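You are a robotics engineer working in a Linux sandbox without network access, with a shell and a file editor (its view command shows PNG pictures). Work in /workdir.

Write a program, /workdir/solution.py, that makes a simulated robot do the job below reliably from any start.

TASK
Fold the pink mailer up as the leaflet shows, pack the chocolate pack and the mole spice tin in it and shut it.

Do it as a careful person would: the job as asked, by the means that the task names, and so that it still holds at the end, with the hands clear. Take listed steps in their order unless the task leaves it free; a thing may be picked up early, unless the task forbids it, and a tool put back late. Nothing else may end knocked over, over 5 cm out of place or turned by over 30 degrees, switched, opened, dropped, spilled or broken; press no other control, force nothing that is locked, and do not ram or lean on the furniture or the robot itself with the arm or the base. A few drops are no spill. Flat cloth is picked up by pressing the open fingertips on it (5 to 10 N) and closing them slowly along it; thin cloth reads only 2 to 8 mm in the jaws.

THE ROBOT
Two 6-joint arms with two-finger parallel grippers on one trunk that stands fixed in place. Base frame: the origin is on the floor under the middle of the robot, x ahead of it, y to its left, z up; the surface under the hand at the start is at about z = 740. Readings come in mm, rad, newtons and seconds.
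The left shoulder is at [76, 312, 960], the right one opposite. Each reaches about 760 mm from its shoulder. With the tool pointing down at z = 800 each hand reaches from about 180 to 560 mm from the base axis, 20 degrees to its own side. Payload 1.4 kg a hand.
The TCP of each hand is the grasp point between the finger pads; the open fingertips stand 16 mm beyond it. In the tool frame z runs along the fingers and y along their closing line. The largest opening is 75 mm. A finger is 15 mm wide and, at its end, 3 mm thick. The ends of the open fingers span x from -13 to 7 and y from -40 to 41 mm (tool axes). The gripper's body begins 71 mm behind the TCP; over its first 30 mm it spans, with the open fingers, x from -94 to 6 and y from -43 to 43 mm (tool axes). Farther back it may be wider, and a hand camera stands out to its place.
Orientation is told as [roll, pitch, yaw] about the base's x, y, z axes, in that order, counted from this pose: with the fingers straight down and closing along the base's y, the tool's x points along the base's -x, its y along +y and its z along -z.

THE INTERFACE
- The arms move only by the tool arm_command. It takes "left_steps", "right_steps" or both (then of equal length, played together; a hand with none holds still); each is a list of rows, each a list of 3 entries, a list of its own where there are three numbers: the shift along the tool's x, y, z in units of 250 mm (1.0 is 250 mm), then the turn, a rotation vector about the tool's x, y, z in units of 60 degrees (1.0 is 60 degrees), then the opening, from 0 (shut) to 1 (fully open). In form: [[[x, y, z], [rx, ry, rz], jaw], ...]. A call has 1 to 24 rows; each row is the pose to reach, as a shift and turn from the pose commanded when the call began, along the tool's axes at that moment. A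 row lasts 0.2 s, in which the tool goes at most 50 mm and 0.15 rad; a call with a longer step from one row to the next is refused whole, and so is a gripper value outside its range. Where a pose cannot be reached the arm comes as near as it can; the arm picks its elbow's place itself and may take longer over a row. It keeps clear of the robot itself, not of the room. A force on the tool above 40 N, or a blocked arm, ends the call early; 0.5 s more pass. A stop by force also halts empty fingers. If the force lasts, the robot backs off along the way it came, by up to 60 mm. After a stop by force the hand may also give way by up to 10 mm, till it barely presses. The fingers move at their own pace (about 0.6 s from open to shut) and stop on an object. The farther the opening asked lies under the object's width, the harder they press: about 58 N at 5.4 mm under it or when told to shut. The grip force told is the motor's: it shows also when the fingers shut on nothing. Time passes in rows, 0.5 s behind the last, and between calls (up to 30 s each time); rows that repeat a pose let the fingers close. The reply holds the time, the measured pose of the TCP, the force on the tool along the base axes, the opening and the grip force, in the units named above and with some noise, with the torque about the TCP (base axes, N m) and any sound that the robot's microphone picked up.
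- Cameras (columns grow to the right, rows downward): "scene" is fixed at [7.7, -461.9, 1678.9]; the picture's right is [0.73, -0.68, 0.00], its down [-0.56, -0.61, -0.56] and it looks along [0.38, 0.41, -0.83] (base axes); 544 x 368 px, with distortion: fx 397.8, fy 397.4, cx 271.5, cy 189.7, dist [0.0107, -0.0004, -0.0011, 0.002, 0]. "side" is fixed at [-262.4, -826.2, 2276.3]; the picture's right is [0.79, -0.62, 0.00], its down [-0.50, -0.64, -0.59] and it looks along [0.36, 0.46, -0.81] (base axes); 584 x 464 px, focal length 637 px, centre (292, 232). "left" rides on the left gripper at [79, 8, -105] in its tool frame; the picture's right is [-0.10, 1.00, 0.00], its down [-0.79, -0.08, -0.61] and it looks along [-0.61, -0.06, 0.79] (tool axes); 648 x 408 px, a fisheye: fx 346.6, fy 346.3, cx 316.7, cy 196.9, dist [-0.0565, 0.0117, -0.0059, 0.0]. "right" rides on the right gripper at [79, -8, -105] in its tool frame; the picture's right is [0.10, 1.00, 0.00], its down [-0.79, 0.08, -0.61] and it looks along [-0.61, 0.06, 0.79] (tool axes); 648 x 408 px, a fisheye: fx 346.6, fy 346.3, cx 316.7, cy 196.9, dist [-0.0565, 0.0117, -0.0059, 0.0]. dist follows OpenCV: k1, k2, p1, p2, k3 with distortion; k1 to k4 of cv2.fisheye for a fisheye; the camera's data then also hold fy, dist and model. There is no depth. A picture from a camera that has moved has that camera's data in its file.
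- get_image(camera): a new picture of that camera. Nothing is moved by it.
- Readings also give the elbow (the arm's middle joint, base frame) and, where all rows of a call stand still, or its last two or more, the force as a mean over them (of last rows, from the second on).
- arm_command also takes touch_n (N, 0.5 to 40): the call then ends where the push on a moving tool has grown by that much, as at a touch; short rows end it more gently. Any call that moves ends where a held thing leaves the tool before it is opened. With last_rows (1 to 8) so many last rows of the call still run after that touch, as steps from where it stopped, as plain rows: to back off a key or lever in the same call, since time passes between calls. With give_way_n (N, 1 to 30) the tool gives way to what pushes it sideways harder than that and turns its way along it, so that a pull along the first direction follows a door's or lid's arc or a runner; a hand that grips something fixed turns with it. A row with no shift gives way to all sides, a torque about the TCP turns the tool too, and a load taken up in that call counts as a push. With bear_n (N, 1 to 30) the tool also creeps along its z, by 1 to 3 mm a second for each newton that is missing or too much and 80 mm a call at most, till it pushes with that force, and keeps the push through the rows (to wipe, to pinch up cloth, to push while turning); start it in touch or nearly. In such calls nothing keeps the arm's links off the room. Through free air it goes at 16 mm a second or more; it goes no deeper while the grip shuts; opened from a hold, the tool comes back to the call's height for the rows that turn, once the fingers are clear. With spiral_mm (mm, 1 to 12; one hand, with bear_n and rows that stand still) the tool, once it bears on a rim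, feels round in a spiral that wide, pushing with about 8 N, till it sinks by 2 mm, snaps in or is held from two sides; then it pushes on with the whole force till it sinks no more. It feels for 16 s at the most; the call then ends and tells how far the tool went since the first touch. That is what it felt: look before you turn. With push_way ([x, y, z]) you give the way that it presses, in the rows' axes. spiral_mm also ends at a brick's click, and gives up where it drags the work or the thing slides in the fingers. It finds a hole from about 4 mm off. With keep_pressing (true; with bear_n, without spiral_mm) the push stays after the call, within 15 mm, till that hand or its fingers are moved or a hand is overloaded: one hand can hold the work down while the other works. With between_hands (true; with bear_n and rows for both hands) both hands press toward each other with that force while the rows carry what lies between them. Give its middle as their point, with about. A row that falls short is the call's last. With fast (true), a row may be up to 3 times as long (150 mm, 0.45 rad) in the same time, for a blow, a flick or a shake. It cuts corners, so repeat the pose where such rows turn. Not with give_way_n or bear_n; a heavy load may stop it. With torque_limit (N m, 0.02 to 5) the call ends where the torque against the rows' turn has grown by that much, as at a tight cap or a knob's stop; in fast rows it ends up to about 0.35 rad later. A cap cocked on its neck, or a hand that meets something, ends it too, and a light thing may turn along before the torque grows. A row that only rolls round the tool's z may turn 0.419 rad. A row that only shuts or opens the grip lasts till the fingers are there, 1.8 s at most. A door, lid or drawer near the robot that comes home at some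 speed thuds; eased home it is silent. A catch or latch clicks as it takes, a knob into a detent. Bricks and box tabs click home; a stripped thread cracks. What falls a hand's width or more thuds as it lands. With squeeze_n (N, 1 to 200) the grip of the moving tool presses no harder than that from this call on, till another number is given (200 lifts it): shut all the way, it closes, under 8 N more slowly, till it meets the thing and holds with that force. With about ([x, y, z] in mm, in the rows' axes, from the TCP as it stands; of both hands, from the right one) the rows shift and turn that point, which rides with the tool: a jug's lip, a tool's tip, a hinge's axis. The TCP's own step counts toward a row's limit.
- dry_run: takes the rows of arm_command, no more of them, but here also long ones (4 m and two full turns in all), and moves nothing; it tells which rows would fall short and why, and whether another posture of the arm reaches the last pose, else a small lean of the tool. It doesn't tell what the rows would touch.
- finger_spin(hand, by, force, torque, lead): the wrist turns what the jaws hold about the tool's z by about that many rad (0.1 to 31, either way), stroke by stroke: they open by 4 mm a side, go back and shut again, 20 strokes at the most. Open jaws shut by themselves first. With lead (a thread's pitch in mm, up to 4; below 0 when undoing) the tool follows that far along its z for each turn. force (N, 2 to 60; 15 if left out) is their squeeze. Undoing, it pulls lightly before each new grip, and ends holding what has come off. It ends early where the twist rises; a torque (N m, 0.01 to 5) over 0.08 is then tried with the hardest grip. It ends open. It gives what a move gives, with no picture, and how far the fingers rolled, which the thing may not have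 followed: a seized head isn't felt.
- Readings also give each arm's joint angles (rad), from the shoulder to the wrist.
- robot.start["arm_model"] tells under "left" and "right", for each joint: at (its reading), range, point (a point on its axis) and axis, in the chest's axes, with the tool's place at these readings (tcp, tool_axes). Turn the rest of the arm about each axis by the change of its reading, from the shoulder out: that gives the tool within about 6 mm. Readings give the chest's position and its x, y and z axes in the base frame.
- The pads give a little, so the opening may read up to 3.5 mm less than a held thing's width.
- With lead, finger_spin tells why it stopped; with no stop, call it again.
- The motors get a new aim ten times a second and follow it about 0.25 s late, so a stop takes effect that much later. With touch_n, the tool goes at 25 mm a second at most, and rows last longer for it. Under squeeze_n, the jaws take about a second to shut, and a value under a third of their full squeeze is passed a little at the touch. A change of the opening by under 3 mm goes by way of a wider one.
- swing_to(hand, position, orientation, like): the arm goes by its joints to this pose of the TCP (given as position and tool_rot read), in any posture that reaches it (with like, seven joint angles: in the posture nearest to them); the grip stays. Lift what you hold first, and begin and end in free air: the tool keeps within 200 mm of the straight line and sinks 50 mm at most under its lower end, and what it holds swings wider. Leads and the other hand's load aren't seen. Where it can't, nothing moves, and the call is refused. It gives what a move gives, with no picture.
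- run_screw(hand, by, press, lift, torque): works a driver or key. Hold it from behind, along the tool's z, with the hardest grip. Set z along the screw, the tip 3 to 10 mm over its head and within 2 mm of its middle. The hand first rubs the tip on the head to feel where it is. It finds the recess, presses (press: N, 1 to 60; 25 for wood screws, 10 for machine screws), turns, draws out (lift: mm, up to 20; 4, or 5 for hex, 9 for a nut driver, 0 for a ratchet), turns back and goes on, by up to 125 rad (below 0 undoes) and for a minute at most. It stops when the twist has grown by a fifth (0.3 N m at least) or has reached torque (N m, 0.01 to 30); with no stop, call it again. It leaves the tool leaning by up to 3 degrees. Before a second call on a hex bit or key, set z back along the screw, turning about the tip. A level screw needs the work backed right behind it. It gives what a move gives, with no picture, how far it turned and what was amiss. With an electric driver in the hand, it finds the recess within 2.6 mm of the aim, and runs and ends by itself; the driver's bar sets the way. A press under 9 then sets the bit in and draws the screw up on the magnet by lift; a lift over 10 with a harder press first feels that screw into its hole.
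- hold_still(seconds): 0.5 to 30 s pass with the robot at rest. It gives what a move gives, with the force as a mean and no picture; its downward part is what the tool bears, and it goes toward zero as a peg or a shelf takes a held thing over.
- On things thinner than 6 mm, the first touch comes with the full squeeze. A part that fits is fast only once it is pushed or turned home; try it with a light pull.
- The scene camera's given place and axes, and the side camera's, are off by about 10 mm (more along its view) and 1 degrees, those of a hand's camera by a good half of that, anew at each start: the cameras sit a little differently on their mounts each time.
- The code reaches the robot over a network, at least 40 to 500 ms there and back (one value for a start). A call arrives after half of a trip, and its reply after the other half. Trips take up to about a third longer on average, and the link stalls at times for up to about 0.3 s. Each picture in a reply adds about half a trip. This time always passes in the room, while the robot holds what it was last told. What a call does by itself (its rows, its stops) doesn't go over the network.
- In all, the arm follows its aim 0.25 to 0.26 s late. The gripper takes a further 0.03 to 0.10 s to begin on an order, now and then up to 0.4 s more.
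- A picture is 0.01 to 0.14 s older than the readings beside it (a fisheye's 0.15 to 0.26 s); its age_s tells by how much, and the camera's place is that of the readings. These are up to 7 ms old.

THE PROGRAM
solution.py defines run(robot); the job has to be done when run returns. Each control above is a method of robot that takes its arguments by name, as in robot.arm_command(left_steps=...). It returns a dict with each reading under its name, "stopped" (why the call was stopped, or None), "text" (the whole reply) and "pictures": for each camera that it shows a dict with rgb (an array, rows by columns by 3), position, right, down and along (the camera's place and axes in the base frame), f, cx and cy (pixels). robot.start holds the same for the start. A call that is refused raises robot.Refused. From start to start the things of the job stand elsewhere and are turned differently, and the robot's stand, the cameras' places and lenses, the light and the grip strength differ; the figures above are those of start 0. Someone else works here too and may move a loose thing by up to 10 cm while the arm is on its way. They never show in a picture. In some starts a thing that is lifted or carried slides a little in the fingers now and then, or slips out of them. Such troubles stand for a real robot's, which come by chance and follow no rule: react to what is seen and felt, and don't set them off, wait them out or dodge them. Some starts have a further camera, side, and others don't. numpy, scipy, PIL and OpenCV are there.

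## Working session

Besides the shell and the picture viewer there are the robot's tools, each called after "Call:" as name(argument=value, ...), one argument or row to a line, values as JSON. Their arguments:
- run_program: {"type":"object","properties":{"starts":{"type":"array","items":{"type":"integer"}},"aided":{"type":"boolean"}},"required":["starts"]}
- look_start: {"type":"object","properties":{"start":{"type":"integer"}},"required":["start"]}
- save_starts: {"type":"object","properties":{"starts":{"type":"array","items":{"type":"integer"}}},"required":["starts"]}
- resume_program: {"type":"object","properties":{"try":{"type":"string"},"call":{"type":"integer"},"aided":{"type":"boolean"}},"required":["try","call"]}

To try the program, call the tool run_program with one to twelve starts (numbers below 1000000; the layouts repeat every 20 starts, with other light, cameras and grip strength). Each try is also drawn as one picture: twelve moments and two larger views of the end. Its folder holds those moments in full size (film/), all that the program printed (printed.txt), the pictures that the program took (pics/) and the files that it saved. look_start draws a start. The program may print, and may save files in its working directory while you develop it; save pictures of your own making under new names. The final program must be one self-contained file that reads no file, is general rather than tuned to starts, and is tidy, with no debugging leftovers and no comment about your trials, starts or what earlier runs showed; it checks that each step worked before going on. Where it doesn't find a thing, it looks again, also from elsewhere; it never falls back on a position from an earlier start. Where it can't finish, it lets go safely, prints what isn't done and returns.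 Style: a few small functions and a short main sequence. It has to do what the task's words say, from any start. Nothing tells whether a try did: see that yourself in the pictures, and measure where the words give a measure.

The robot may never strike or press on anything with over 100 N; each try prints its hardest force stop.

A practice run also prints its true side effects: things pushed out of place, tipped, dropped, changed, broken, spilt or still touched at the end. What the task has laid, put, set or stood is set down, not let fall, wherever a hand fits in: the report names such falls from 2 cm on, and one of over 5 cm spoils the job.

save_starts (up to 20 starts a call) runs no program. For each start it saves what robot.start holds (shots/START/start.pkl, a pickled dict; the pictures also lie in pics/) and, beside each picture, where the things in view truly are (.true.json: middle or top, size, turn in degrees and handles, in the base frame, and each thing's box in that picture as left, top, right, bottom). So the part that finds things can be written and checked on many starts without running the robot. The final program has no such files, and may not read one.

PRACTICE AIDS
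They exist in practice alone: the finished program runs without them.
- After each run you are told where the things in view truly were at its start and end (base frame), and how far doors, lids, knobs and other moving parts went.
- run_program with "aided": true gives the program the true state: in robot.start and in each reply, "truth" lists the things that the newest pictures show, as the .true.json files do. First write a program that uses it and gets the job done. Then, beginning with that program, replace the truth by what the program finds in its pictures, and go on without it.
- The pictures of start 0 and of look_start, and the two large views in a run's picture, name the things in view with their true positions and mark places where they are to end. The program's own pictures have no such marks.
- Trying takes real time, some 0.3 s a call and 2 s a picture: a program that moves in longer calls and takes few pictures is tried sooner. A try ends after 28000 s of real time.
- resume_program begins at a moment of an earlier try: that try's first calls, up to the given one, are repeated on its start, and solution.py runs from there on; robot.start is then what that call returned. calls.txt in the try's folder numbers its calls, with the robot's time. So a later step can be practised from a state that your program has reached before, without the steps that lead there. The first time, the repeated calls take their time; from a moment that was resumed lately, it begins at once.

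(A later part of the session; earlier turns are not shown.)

```bash
cd /workdir; echo ------; cat solution.py; ls dev runs | head -100
```

```text
------
import sys; sys.path.insert(0,'/workdir/dev')
from fold import *
def body(b):
    L,R=b.L,b.R
    tuck(L); b.mark('tucked'); shut(L); lift(R,110); dwell(b,5); R.show('free'); b.mark('shut'); b.pic('right')
def run(robot): session(robot,body,'062_start0/rim')
dev:
__pycache__
bot.py
bot2.py
bot3.py
bot4.py
cal.py
cal0.pkl
clear.py
fit005.pkl
fold.py
geo.py
kin.py
mock.py
t.py
vis.py

runs:
002_start0
003_start0
004_start0
005_start0
006_start0
007_start0
008_start0
009_start0
010_start0
011_start0
012_start0
013_start0
014_start0
015_start0
016_start0
017_start0
018_start0
019_start0
020_start0
021_start0
022_start0
023_start0
024_start0
025_start0
026_start0
027_start0
028_start0
029_start0
030_start0
031_start0
032_start0
033_start0
034_start0
035_start0
036_start0
037_start0
038_start0
039_start0
040_start0
041_start0
042_start0
043_start0
044_start0
045_start0
046_start0
047_start0
048_start0
049_start0
050_start0
051_start0
052_start0
053_start0
054_start0
055_start0
056_start0
057_start0
058_start0
059_start0
060_start0
061_start0
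062_start0
063_start0
064_start0
```

```bash
cd /workdir; cat dev/bot4.py; echo; echo -------; cat dev/geo.py
```

```text
from cal import *
import pickle,os,traceback
H=('left','right'); SIDE={'left':1,'right':-1}; OTHER={'left':'right','right':'left'}
TIP=np.array([3.,0,17])
def A(*a): return np.array(a,float)
def Rz(d): return rotm([0,0,1],np.radians(d))
def Ry(d): return rotm([0,1,0],np.radians(d))
def Rx(d): return rotm([1,0,0],np.radians(d))
def cs(d): return np.cos(np.radians(d)),np.sin(np.radians(d))
def ori(yaw=0,tilt=0,head=0): return Rz(head)@Ry(-tilt)@Rz(yaw-head)@D
STIFF=A(200,300,400,30,20,10)
M=np.diag([1.,-1,1])
class Hand:
    """one hand, steered in the box frame; for the right hand the frame is mirrored, so both use the same numbers"""
    def __init__(s,b,name):
        s.b=b; s.name=name; s.T=b.T[name]; s.M=M if name=='right' else np.eye(3); s.finger=0; s.bias=np.zeros(3); s.f=np.zeros(3); s.dq=np.zeros(6); s.dq0=np.zeros(6)
        s.cmd=s.read(); s.jaw=min(75,b.last[name+'_opening']); s.goal=s.T.true(s.q())
    @property
    def other(s): return s.b.R if s is s.b.L else s.b.L
    def read(s): return np.array(s.b.last[s.name+'_position']),Rof(s.b.last[s.name+'_tool_rot'])
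    def q(s): return s.T.K.ik(*s.read(),np.array(s.b.last[s.name+'_joint angles'])[IDX])[0]
    def point(s,jaw): return s.M@(TIP+[0,s.finger*jaw/2,0])
    def local(s,p,R,jaw): return s.M@s.b.Rb.T@(p+R@s.point(jaw)-s.b.cb),s.M@s.b.Rb.T@R@s.M
    def world(s,p,R,jaw):
        Rw=s.b.Rb@s.M@R@s.M; return s.b.cb+s.b.Rb@s.M@p-Rw@s.point(jaw),Rw
    def opening(s): return s.b.last[s.name+'_opening']
    def pose(s): return s.local(*s.T.true(s.q()),min(75,max(0,s.opening())))
    def at(s): return s.pose()[0]
    def aim(s):
        p,R=s.local(*s.goal,s.jaw); return p-s.bias,R,s.jaw,s.f
    def force(s): return s.M@s.b.Rb.T@np.array(s.b.last[s.name+'_wrist_force'])
    def bend(s,q,jaw,f):
        """how far the joints' aims have to lead for the finger to push with f"""
        p,R,J=s.T.K.jac(q); J=(J[:3]+np.cross(J[3:].T,R@s.point(jaw)).T)/1000
        return J.T@(s.b.Rb@s.M@f)/STIFF
    def line(s,pts,step=35,rstep=.12):
        out=[];a=s.aim()
        for t in pts:
            t=t if isinstance(t,tuple) and (t[0] is None or np.ndim(t[0])) else (t,)
            t=[a[i] if i>=len(t) or t[i] is None else t[i] for i in range(4)]; t[0]=np.array(t[0],float); t[3]=np.array(t[3],float)
            rv=Rot.from_matrix(a[1].T@t[1]).as_rotvec(); ang=np.linalg.norm(rv); d=np.linalg.norm(t[0]-a[0]); df=np.linalg.norm(t[3]-a[3])
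            n=int(max(d/step,ang/rstep+df/14,df/5,(d+60*ang+2.5*df+abs(s.finger*(t[2]-a[2]))/2)/45))+1
            out+=[(a[0]+(t[0]-a[0])*k/n,a[1]@Rot.from_rotvec(rv*k/n).as_matrix(),a[2]+(t[2]-a[2])*k/n,a[3]+(t[3]-a[3])*k/n) for k in range(1,n+1)]; a=t
        return out
    def via(s,pts,step=35,rstep=.12,**kw): return s.b.play({s:s.line(pts,step,rstep)},**kw)
    def go(s,p,R=None,j=None,f=None,step=35,rstep=.12,**kw): return s.via([(p,R,j,f)],step,rstep,**kw)
    def settle(s,p,tol=(1.5,1.5,.4),n=4,step=3):
        p=np.array(p,float); s.go(p,step=step)
        for _ in range(n):
            e=p-s.at(); e*=np.abs(e)>tol
            if not e.any(): break
            s.bias=s.bias+np.clip(e,-4,4); s.go(p,step=step)
    def trim(s,gain=.7,most=A(12,12,9,3,3,1.5)):
        """leans the joints' aims against whatever keeps them from their goal"""
        q=s.q(); s.dq=np.clip(s.dq+gain*(s.T.read(*s.goal,q)[2]-q),-most/STIFF,most/STIFF)
    def relax(s): s.dq=np.zeros(6)
    def show(s,tag=''):
        f=lambda v,n=1:','.join(f'{x:.{n}f}' for x in v); p=s.at()
        s.b.say(tag,s.name[0],f(p),'e',f(s.aim()[0]+s.bias-p,0),'r%.0f'%np.degrees(Rot.from_matrix(s.aim()[1].T@s.pose()[1]).magnitude()),'F',f(s.force(),0),'j%.0f'%s.opening(),s.b.angles())
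class Bot:
    def __init__(s,robot,T):
        s.r=robot; s.last=robot.start; s.log=[]; s.T=T; s.truth={}; s.calls=0; s.shown={}
        s.Rb=np.eye(3); s.cb=np.zeros(3); s.note(s.last); s.calls=0
        s.L,s.R=Hand(s,'left'),Hand(s,'right'); s.out=open('out.txt','w')
    def say(s,*a): print(*a,file=s.out,flush=True)
    def note(s,r):
        s.calls+=1
        if 'left_position' in r: s.last=r
        s.seen={t['name'].replace('pink mailer ',''):t for t in r.get('truth',[])}; s.truth.update(s.seen)
    def frame(s,x,y,yaw): s.cb=A(x,y,740); s.Rb=Rz(yaw)
    def true_frame(s):
        m=s.truth['pink mailer']; s.frame(*m['centre'][:2],m['yaw']+90); s.say('frame',m['centre'],m['yaw']+90)
    def play(s,paths,**kw):
        n=max(len(v) for v in paths.values()); W={}
        for h,v in paths.items():
            q=h.q(); W[h]=[]
            for i,(p,R,j,f) in enumerate(v+[v[-1]]*(n-len(v))):
                pw,Rw=h.world(p+h.bias,R,j); pr,Rr,q,ok=h.T.read(pw,Rw,q)
                if not ok or h.T.K.margin(q).min()<0: raise RuntimeError(f'unreachable {h.name} {p} {rpy_of(R)} {q}')
                pr,Rr=h.T.K.fk(q+h.bend(q,j,f)+h.dq0+(h.dq-h.dq0)*min(1,(i+1)/min(n,3)))
                W[h].append((pr,Rr,j,pw,Rw,f))
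            h.dq0=h.dq.copy()
        i=0; tries=0
        while i<n:
            a={h.name+'_steps':[[list(h.cmd[1].T@(p-h.cmd[0])/250),list(Rot.from_matrix(h.cmd[1].T@R).as_rotvec()/(np.pi/3)),float(np.clip(j/75,0,1))] for p,R,j,*_ in v[i:i+24]] for h,v in W.items()}
            r=s.r.arm_command(**a,**kw); s.note(r)
            for h,v in W.items():
                w=v[i:i+24][-1]; h.cmd=w[:2]; h.jaw=w[2]; h.goal=w[3:5]; h.f=w[5]
            extra=[l for l in r['text'].split('\n') if not l.startswith(('t:','left_','right_','chest','left joints','right joints','stops so far'))]
            if extra: s.say('  EXTRA',[x[:150] for x in extra])
            if 'out of reach' in r['text']: raise RuntimeError('out of reach')
            if r['stopped']:
                for h in paths: h.cmd=h.read()
                if 'left the tool' in r['text'] and tries<6:
                    tries+=1; i+=int(r['text'].split('stopped in row ')[1].split()[0])-1; continue
                for h in paths: h.goal=h.T.true(h.q()); h.f=np.zeros(3)
                raise RuntimeError('stopped')
            i+=24
        return True
    def both(s,l,r,step=35,rstep=.12,**kw): return s.play({s.L:s.L.line(l,step,rstep),s.R:s.R.line(r,step,rstep)},**kw)
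    def pic(s,cam):
        r=s.r.get_image(camera=cam); s.note(r); s.log.append((cam,r,{k:v for k,v in s.last.items() if k!='pictures'}))
        return r['pictures'][cam]
    def angles(s):
        short=lambda n:''.join(w[0] for w in n.split()).upper() if ' ' in n else n
        m=s.seen.get('pink mailer'); now={short(n):f"{t['now']:.0f}".replace('-0','0') for n,t in sorted(s.seen.items()) if 'now' in t}
        if m: now['box']="%.0f,%.0f,%.0f"%tuple(s.Rb.T@(A(*m['centre'])-s.cb)+.01)+f"/{m['yaw']+90:.0f}/t{m['tilt']}"
        o=' '.join(f'{k}={v}' for k,v in now.items() if s.shown.get(k,'0')!=v); s.shown.update(now); return o
    def mark(s,name):
        pickle.dump(dict(calls=s.calls,cb=s.cb,Rb=s.Rb,T=s.T,truth=s.truth,hands=[(h.cmd,h.jaw,h.goal,h.finger,h.bias,h.f,h.dq) for h in (s.L,s.R)]),open(name+'.state','wb')); s.say('MARK',name,s.calls)
def session(robot,body,state=None,cal='/workdir/dev/cal0.pkl'):
    b=Bot(robot,pickle.load(open(cal,'rb'))); b.frame(318.3,10,-1.8)
    if state:
        st=pickle.load(open('/workdir/runs/'+state+'.state','rb')); b.calls=st['calls']; b.cb=st['cb']; b.Rb=st['Rb']; b.truth={**st['truth'],**b.truth}
        for h,v in zip((b.L,b.R),st['hands']): h.cmd,h.jaw,h.goal,h.finger,h.bias,h.f,h.dq=(*v,np.zeros(6))[:7]; h.dq0=h.dq.copy()
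    try: body(b)
    except Exception as e:
        b.say(repr(e),[f'{f.name}:{f.lineno}' for f in traceback.extract_tb(e.__traceback__)][1:])
    pickle.dump(b.log,open('log.pkl','wb'))

-------
import numpy as np, cv2, json
from scipy.spatial.transform import Rotation as Rot
from PIL import Image
np.set_printoptions(precision=2,suppress=True,linewidth=160)
D=np.diag([-1.,1,-1])
def Rof(rpy): return Rot.from_euler('xyz',rpy).as_matrix()@D
def Rdeg(r,p,y): return Rof(np.radians([r,p,y]))
def rpy_of(R): return np.degrees(Rot.from_matrix(R@D).as_euler('xyz'))
def loadpic(path):
    path=path.replace('.png','')
    d=json.load(open(path+'.json')); d['rgb']=np.array(Image.open(path+'.png').convert('RGB'))
    return d
def camR(p):
    R=np.array([p['right'],p['down'],p['along']],float).T
    u,_,vt=np.linalg.svd(R); return u@vt
def proj_c(p,X):
    X=np.asarray(X,float); x,y,z=X[...,0],X[...,1],X[...,2]
    fy=p.get('fy',p['f']); k=p.get('dist')
    if p.get('model')=='fisheye':
        r=np.hypot(x,y)+1e-12; t=np.arctan2(r,z); t2=t*t
        s=t*(1+t2*(k[0]+t2*(k[1]+t2*(k[2]+t2*k[3]))))/r
        a,b=x*s,y*s
    else:
        a,b=x/z,y/z
        if k is not None:
            r2=a*a+b*b; s=1+r2*(k[0]+r2*(k[1]+r2*k[4]))
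            a,b=a*s+2*k[2]*a*b+k[3]*(r2+2*a*a), b*s+k[2]*(r2+2*b*b)+2*k[3]*a*b
    return np.stack([p['f']*a+p['cx'],fy*b+p['cy']],-1)
def proj(p,X): return proj_c(p,(np.asarray(X,float)-np.array(p['position']))@camR(p))
def ray_c(p,uv):
    uv=np.asarray(uv,float); fy=p.get('fy',p['f']); k=p.get('dist')
    a=(uv[...,0]-p['cx'])/p['f']; b=(uv[...,1]-p['cy'])/fy
    if p.get('model')=='fisheye':
        d=np.hypot(a,b)+1e-12; t=d.copy()
        for _ in range(12):
            t2=t*t; t=d/(1+t2*(k[0]+t2*(k[1]+t2*(k[2]+t2*k[3]))))
        s=np.sin(t)/d
        return np.stack([a*s,b*s,np.cos(t)],-1)
    x,y=a,b
    if k is not None:
        for _ in range(6):
            r2=x*x+y*y; s=1+r2*(k[0]+r2*(k[1]+r2*k[4]))
            x,y=(a-2*k[2]*x*y-k[3]*(r2+2*x*x))/s,(b-k[2]*(r2+2*y*y)-2*k[3]*x*y)/s
    v=np.stack([x,y,np.ones_like(x)],-1); return v/np.linalg.norm(v,axis=-1,keepdims=True)
```

```bash
cd /workdir; cat dev/fold.py
```

```text
from bot4 import *
U,V,Z=np.eye(3); O=np.zeros(3)
def press(h,u,v,R,force=25,top=40):
    """closed fingertips hold the card down"""
    h.finger=0; h.via([(A(u,v,top),R,0),A(u,v,12)]); h.via([A(u,v,3.5),(None,None,None,-force*Z)],step=3)
def lift(h,z=60):
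    p=h.aim()[0]; h.via([(None,None,None,O),A(p[0],p[1],p[2]+8),A(p[0],p[1],z)],step=20); h.bias=np.zeros(3)
def trailing(h,R,d): h.finger=-np.sign(R[:,1]@d)
def scoop(h,hinge,r,R,top,pre=5,back=7):
    """lifts the free edge that lies r beyond the crease at hinge, from the side"""
    trailing(h,R,-V); edge=hinge*[1,1,0]+r*V
    h.via([(edge+back*V+25*Z,R,75),edge+back*V+8*Z]); h.settle(edge+back*V+3.5*Z,tol=(2,1.5,.6)); h.show('down')
    h.via([edge+back*V+1.5*Z,edge+1.5*Z,edge-pre*V+1.5*Z],step=2.5); h.show('poke')
    arc=lambda a:hinge+(r*cs(a)[0]-pre)*V+r*cs(a)[1]*Z
    a0=0
    for a in [x for x in (15,) if x<top]+[top]:
        h.via([arc(x) for x in np.linspace(a0,a,5)[1:]],step=2 if a0==0 else 4); h.show(a); a0=a
def elastic(a): return np.interp(a,[0,25,46,82,129],[0,24,29,45,58])
class Crease:
    """a fold line through at; the panel points along e0 when flat and along e1 at 90 degrees"""
    def __init__(s,at,e0,e1,k): s.at=A(*at); s.e0=e0; s.e1=e1; s.k=k
    def way(s,a): return cs(a)[0]*s.e0+cs(a)[1]*s.e1
    def point(s,a,r,off=0): return s.at+r*s.way(a)-off*s.way(a+90)
    def polar(s,p,off=0):
        x,y=(p-s.at)@s.e0,(p-s.at)@s.e1; r=np.hypot(x,y)
        return (np.degrees(np.arctan2(y,x)+np.arcsin(off/r))+60)%360-60,r
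def swing(h,c,r,off,rest,a0,a1,R1=None,step=8,radial=0,drag=1.5,share=.8,chunk=0,jaw=None):
    R0=h.aim()[1]; rv=Rot.from_matrix(R0.T@(R0 if R1 is None else R1)).as_rotvec()
    pts=[]; hp=[]; o=h.other; p0,Ro,jo,fo=o.aim()
    for t in np.linspace(0,1,int(abs(a1-a0)/step)+2)[1:]:
        a=a0+(a1-a0)*t; f=c.k*np.clip(a-rest,0,elastic(a))/r*(c.way(a+90)-radial*c.way(a))
        pts.append((c.point(a,r,off),R0@Rot.from_rotvec(rv*t).as_matrix(),h.jaw if jaw is None else h.jaw+(jaw-h.jaw)*t,f+drag*np.sign(a1-a0)*c.way(a+90)))
        hp.append((p0,Ro,jo,fo*Z-share*f*[1,-1,0]))
    for i in range(0,len(pts),chunk or 99):
        h.b.play({h:pts[i:i+(chunk or 99)],o:hp[i:i+(chunk or 99)]})
        if chunk: h.trim()
    h.show('a=%.0f r=%.0f'%c.polar(h.at(),off))

def rod(hd,ln): return Rz(hd+90)@ori(0,ln,-90)
def dwell(b,t):
    r=b.r.hold_still(seconds=t); b.note(r)
    if 'click' in r['text']: b.say('  CLICK')
def reframe(b,x,y,yaw):
    """changes the box frame; the hands' aims stay where they are in the room"""
    old=b.Rb; b.frame(x,y,yaw)
    for h in (b.L,b.R): h.f=h.M@b.Rb.T@old@h.M@h.f
def truth_frame(b):
    m=b.truth['pink mailer']; reframe(b,*m['centre'][:2],m['yaw']+90); b.say('frame',m['centre'],m['yaw']+90)
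def drag(b,x,y,yaw,N=7,v=122):
    """both hands press on the side panels and slide the blank to a new place"""
    R=ori(-90,30,-90); hs=(b.L,b.R)
    for h in hs: h.finger=0
    b.both(*[[(A(0,v+15,70),R,0,O),A(0,v,12)]]*2); b.both(*[[A(0,v,3.5),(None,None,None,-N*Z)]]*2,step=3)
    d=b.Rb.T@(A(x,y,740)-b.cb); turn=yaw-np.degrees(np.arctan2(b.Rb[1,0],b.Rb[0,0]))
    n=int((np.linalg.norm(d)+abs(turn)*2.2)/10)+2; paths={}
    for h in hs:
        at=lambda t:h.M@(d*t+Rz(turn*t)@h.M@A(0,v,3.5)); way=lambda t:(at(t+.01)-at(t))/(1e-6+np.linalg.norm(at(t+.01)-at(t)))
        paths[h]=[(at(t),h.M@Rz(turn*t)@h.M@R,0,-N*Z+(.55*N+1)*way(t)) for t in np.linspace(0,1,n+1)]
    b.play(paths); [h.show('drag') for h in hs]
    reframe(b,x,y,yaw); b.both(*[[(None,None,None,O),A(0,v,12),A(0,v+15,70)]]*2,step=20)
def fold_ear(h,s,top=142,z=15,r=34):
    """s=-1: the front ear, s=1: the back one"""
    c=Crease((s*52.5,85,z),V,-s*U,3.6); h.finger=0
    R0,R1=(rod(-72,55),rod(-72,52)) if s<0 else (rod(-95,55),rod(-62,55))
    p=c.point(0,r,0)+s*28*U
    h.via([(p+45*V+30*Z,R0,0,O),p]); h.show('ear')
    swing(h,c,r,11 if s<0 else 7,0,-20,50,step=10,chunk=4)
    swing(h,c,r,4,0,50,100,Rz(10*(s>0))@R0 if s>0 else R0,step=10,chunk=3)
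    swing(h,c,r,5,0,100,top,R1,step=7,chunk=2); dwell(h.b,4); h.show('top')
    h.relax(); swing(h,c,r,6,150,top,80,step=20); h.via([(h.aim()[0]+45*V+20*Z,None,None,O)]); h.show('off')
def chain(a,b,r,off=0):
    """the point r along the inner wall, off outside it, with the outer wall at a and both top creases at b together"""
    way=lambda x:cs(x)[0]*V+cs(x)[1]*Z
    return A(0,88.2,1.5)+63.1*way(a)+6.8*way(a+b/2)+r*way(a+b)-off*way(a+b+90)
def scoop_side(h,u=-25,top=40,pre=4,back=7):
    R=ori(0,60,-90); trailing(h,R,-V); edge=A(u,218.5,0)
    h.via([(edge+back*V+25*Z,R,75),edge+back*V+8*Z]); h.settle(edge+back*V+3.5*Z,tol=(2,1.5,.6)); h.show('down')
    h.via([edge+back*V+1.5*Z,edge+1.5*Z,edge-pre*V+1.5*Z],step=2.5); h.show('poke')
    a0=0
    for a1 in (5,15,top):
        h.via([chain(a,1.1*a,60.4-pre)+u*U for a in np.linspace(a0,a1,6)[1:]],step=3 if a0==0 else 8); h.show(a1); a0=a1
def roll_side(h,u=-18,fwd=14):
    b_=h.b; o=h.other; p0,Ro,jo,fo=o.aim()
    Rl=lambda ln:Ry(-fwd)@ori(0,ln,-90)
    h.finger=0; start=chain(6,16,38,6)+u*U
    h.via([(start+55*V+10*Z,Rl(66),0,O),start],step=15); h.show('under')
    trailing(h,Rl(66),V)
    keys=[(chain(35,35,38,4)[1:],58,0,(-3,1)),(chain(60,48,38,3)[1:],48,0,(-4,-1)),(chain(72,62,38,3)[1:],46,66,(-3,-3)),((55,80),44,None,(-2,-4)),((50,66),38,None,(0,-5)),
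          ((66,66),38,None,(3,-9)),((67,55),25,None,(3,-11)),((67,42),12,None,(5,-8)),((74,28),3,None,(5,-5))]
    for (v,z),ln,j,f in keys:
        pts=h.line([(A(u,v,z),Rl(ln),(91-v)/cs(ln)[0] if j is None else j,A(0,*f))],step=9,rstep=.08)
        for i in range(0,len(pts),3):
            f=pts[i:i+3][-1][3]*(z>70)
            b_.play({h:pts[i:i+3],o:[(p0,Ro,jo,fo*Z-.8*f*[1,-1,0])]}); h.trim()
        h.show('%.0f,%.0f'%(v,z))
HOLD=Ry(-25)@ori(0,22,-90)
def front_wall(b,top=160):
    L,R=b.L,b.R
    scoop(L,A(-78,85,1.5),47,Rz(-8)@ori(0,60,-90),45)
    L.via([(A(-78,150,30),None,None,O)],step=10); L.show('ear')
    Rs=rod(-62,66); p=A(-99,70,3.2)
    L.via([(p+75*V+8*Z,Rs,75)],step=10); L.settle(p+70*V+.3*Z,tol=(2,2,.5)); L.via([p+25*V],step=8); L.go(p,step=4); L.show('in')
    c=Crease((-51.5,70,1.5),-U,Z,13); a0=4
    for a1,r,off,rad,Rr,j in ((25,48,2,.3,None,75),(50,50,3,.6,None,75),(75,50,5,.6,rod(-60,64),55),(100,52,7,.3,rod(-58,58),35),(125,53,6,.1,rod(-56,52),20),(top,53,3,0,rod(-55,50),10)):
        swing(L,c,r,off,0,a0,a1,Rr,step=5,radial=rad,chunk=3,jaw=j); a0=a1
    L.go(None); L.trim(); L.go(None); dwell(b,5); L.show('top')
    L.relax(); swing(L,c,50,8,170,top,75,rod(-60,60),step=10); L.via([(A(-90,160,60),None,0,O)]); L.show('off')
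def nudge_back(h,top=97):
    c=Crease((51.5,68,1.5),U,Z,12); h.finger=0
    h.via([(A(40,220,110),rod(-85,70),0,O),A(110,175,100),c.point(55,90,6)])
    swing(h,c,90,6,80,55,top,rod(-98,70),radial=.2,step=8); dwell(h.b,1); swing(h,c,90,6,130,top,65,rod(-90,70),step=12)
    h.via([(A(100,175,100),rod(-85,70),0,O),A(20,240,90)]); h.show('nudged')
def roll2(h,u=-15,fwd=25,keys2=None):
    b_=h.b; o=h.other; p0,Ro,jo,fo=o.aim()
    Rl=lambda ln:Ry(-fwd)@ori(0,ln,-90)
    h.finger=0; start=chain(6,16,34,6)+u*U
    h.via([(start+55*V+10*Z,Rl(62),0,O),start],step=15); h.show('under')
    trailing(h,Rl(66),V)
    keys=[(chain(35,35,34,4)[1:],56,0,(-3,1)),(chain(60,48,34,3)[1:],48,0,(-4,-1)),(chain(72,62,34,3)[1:],46,66,(-3,-3)),((60,80),44,None,(-2,-4))]+(keys2 or [((54,70),40,None,(0,-5)),((54,62),38,None,(0,-7)),
          ((55,52),30,None,(3,-9)),((60,42),20,None,(4,-9)),((66,34),12,None,(6,-9)),((72,29),5,None,(7,-9)),((77,26),0,None,(7,-9))])
    for (v,z),ln,j,f in keys:
        pts=h.line([(A(u,v,z),Rl(ln),(91-v)/cs(ln)[0] if j is None else j,A(0,*f))],step=9,rstep=.08)
        for i in range(0,len(pts),3):
            f=pts[i:i+3][-1][3]*(z>70)
            b_.play({h:pts[i:i+3],o:[(p0,Ro,jo,fo*Z-.8*f*[1,-1,0])]}); h.trim()
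        h.show('%.0f,%.0f'%(v,z))
def nudge_front(h,top=100):
    c=Crease((-51.5,70,1.5),-U,Z,12); h.finger=0
    h.via([(A(-90,190,90),rod(-62,60),0,O),c.point(50,50,6)])
    swing(h,c,50,6,80,50,top,radial=.1,step=8); dwell(h.b,1); h.show('n'); swing(h,c,50,6,130,top,60,step=12)
    h.via([(A(-90,190,90),None,0,O),A(-20,240,90)]); h.show('nudged')
def roll3(h,u=-15):
    roll2(h,u,keys2=[((54,70),40,None,(0,-5)),((54,60),38,None,(0,-7)),((58,44),24,None,(3,-5)),((65,27),6,None,(3,-3))])
    h.finger=0; h.relax(); h.go(A(u,79,24),Ry(-25)@ori(0,0,-90),23,O); h.show('straddle')
    h.via([(A(u,82,26.5),None,17),(A(u,84,29),None,12.5),(A(u,85,31),None,8.3),A(u,85,32)]); h.show('shut'); h.b.say(h.b.last[h.name+'_gripper_force'])
    h.via([(A(u,85,28),None,None,-18*Z),A(u,85,14)],step=3); h.show('slid')
    h.go(h.at(),None,None,O); h.go(None,None,30,O); h.go(A(u-25,85,85)); h.show('up')
LIDUP=Ry(-7); HINGE=A(59,0,64)
def onlid(v,s,off=0): return HINGE+LIDUP@A(off,v,s)
def grab_lid(h,v=-10):
    R=LIDUP@ori(-90,20,-90); h.finger=0; p=onlid(v,90)
    h.via([(A(50,200,168),R,75,O),A(78,130,168),A(78,v+8,168)]); h.via([p+24*U,(p,None,0)],step=15); dwell(h.b,.5); h.show('lid')
def drop_lid(h):
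    p,R,_,_=h.aim(); h.go(None,None,50,O); h.via([p+A(8,8,16),A(60,130,168),A(50,200,165)]); h.show('dropped')
def fold_wing(h,top=145,r=42):
    c=Crease(onlid(76.7,58),V,LIDUP@-U,5.5); h.finger=0; R0=rod(-86,62); p=c.point(0,r,0)+25*U
    h.via([(A(40,200,130),R0,0,O),p+45*V+10*Z,p]); h.show('wing')
    swing(h,c,r,7,0,-20,50,step=10,chunk=4)
    swing(h,c,r,4,0,50,100,rod(-76,65),step=10,chunk=3)
    swing(h,c,r,4,0,100,top,rod(-55,65),step=7,chunk=2); dwell(h.b,4); h.show('top'); h.other.show()
    h.relax(); swing(h,c,r,6,150,top,70,rod(-76,65),step=20); h.via([(h.aim()[0]+70*V+20*Z,None,None,O)]); h.show('off')
LH=A(56,0,64.5)
def way(a): return cs(a)[0]*U+cs(a)[1]*Z
def onflap(L,phi,r,v=0): return LH+99.6*way(L)+r*way(L+phi)+v*V
def standoff(R,n): return 1.5+max(-n@R@A(x,y,0) for x in (-11,4) for y in (-2.5,2.5))
def back_up(h):
    h.finger=0; R=rod(-97,62); h.via([(A(60,200,110),rod(-88,62),0,O),A(92,150,90),(A(85,0,50),R)]); h.go(A(62,0,48),step=8); h.show('back')
def prefold(h,top=85,L1=84,v=15,r=25):
    o=h.other; po,Ro,jo,_=o.aim(); R0=ori(-90,35,-90); h.finger=0
    p=onflap(90,0,r,v); h.via([(A(50,200,190),LIDUP@R0,60,O),p+60*V+10*Z]); h.via([p,(p,R0,0)],step=15); dwell(h.b,.5); h.show('flap')
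    for t0,t1 in ((0,.35),(.35,.7),(.7,1)):
        pts=[]; hp=[]
        for t in np.linspace(t0,t1,7)[1:]:
            L=90+(L1-90)*min(1,2*t); phi=top*t; f=10.6*elastic(phi)/100
            pts.append((onflap(L,phi,r,v),Ry(90-L-phi)@R0,0,f*way(L-90))); hp.append((po,Ro,jo,-f*U))
        h.b.play({h:pts,o:hp}); h.trim(); o.trim(); h.show('%.0f'%phi)
    dwell(h.b,3); o.show(); h.relax(); o.relax()
    back=np.linspace(top,40,8)[1:]
    h.b.play({h:[(onflap(86,phi,r,v),Ry(4-phi)@R0,0,O) for phi in back],o:[(po,Ro,jo,O)]})
    p,R,_,_=h.aim(); h.go(None,None,40); h.via([p-50*R[:,2],(p-50*R[:,2]+A(10,30,30),None,0)]); h.show('let go')
def tuck(h,r=38,v=10):
    o=h.other; po,Ro,jo,_=o.aim(); h.finger=0
    def pose(L,phi,f):
        n=way(L+phi-90); R=rod(np.interp(L+phi,[150,250],[-88,-60]),48); return onflap(L,phi,r,v)+standoff(R,n)*n,R,0,-f*n
    p,R,_,_=pose(85,30,0); h.via([(p+A(-20,60,25),R),p+10*Z,p],step=20)
    for keys in (((95,48,2),(105,60,5)),((113,72,7),(120,85,9)),((126,96,11),(133,105,12)),((140,109,12),(147,109,12)),((152,107,12),(157,104,12))):
        pts=h.line([pose(*k) for k in keys],step=6,rstep=.06); h.b.play({h:pts,o:[(po,Ro,jo,-max(0,q[3][0])*U) for q in pts]}); h.trim(); o.trim(); h.show(keys[-1][:2])
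def hold_rim(h,u=-15,N=25):
    h.finger=0; R=ori(0,28,-90); h.via([(A(u,150,100),R,0,O),A(u,87,78)]); h.settle(A(u,85.5,71),tol=(3,.8,1)); h.via([A(u,85.5,66),(None,None,None,-N*Z)],step=3); h.show('rim')
def tuck(h,r=38,v=-30):
    o=h.other; po,Ro,jo,fo=o.aim(); h.finger=0
    def pose(L,phi,f):
        n=way(L+phi-90); R=rod(np.interp(L+phi,[150,250],[-88,-62]),46); return onflap(L,phi,r,v)+standoff(R,n)*n,R,0,-f*n
    p,R,_,_=pose(85,32,0); h.via([(A(35,80,228),R),A(45,v,225),p],step=20)
    for keys in (((95,48,2),(105,60,4)),((113,72,6),(120,85,8)),((126,96,10),(133,105,11)),((140,109,11),(147,109,11)),((152,107,11),(157,104,11))):
        pts=h.line([pose(*k) for k in keys],step=6,rstep=.06); h.b.play({h:pts,o:[(po,Ro,jo,fo-.6*q[3][0]*U) for q in pts]}); h.trim(); h.show(keys[-1][:2])
def fork(L,phi,a=25,r=40,v=30,gap=0,lean=50):
    """pose whose two fingertips rest on the lid and on the flap"""
    H=A(53,0,64.5); C=H+99.6*way(L); T1=C-a*way(L)+1.5*way(L-90); T2=C+r*way(L+phi)+(1.5+gap)*way(L+phi-90)
    t=A(0,-cs(lean)[1],-cs(lean)[0]); d=T2-T1; d[1]=-(d@t)/t[1]; w=np.linalg.norm(d); c=d/w
    R=np.c_[np.cross(-c,t),-c,t]
    if (R[:,0]@way(L+phi/2-90))>0: R=R@Rz(180)
    return T1+d/2+v*V-4*R[:,0],R,min(w,75)
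def tuck(h):
    o=h.other; po,Ro,jo,fo=o.aim(); h.finger=0
    def pose(L,phi,gap,f1,f2): return (*fork(L,phi,gap=gap),-f1*way(L-90)-f2*way(L+phi-90))
    p,R,j,_=pose(82,35,3,0,0); h.via([(p+A(8,90,30),R,j),p+8*U,p],step=20)
    for keys in (((100,38,3,3,0),),((115,50,0,2,1),(125,75,0,1,5)),((133,100,0,3,8),(140,110,0,4,8)),((147,110,0,4,8),(156,106,0,4,8))):
        pts=h.line([pose(*k) for k in keys],step=6,rstep=.1); h.b.play({h:pts,o:[(po,Ro,jo,fo-.6*q[3][0]*U) for q in pts]}); h.trim(); h.show(keys[-1][:2])
def shut(h):
    o=h.other; po,Ro,jo,fo=o.aim()
    for keys in (((158,90,0,4,3),(162,70,2,5,0)),((170,40,6,8,0),),((176,15,8,10,0),(181,0,8,14,0))):
        pts=h.line([(*fork(L,phi,gap=gap),-f1*way(L-90)-f2*way(L+phi-90)) for L,phi,gap,f1,f2 in keys],step=6,rstep=.1); h.b.play({h:pts,o:[(po,Ro,jo,fo)]}); h.trim(); h.show(keys[-1][:2])
    dwell(h.b,4); h.relax(); p=h.aim()[0]; h.via([(None,None,None,O),p+15*Z],step=3); h.show('up'); h.via([p+A(0,100,80)]); dwell(h.b,3); h.show('off')
```

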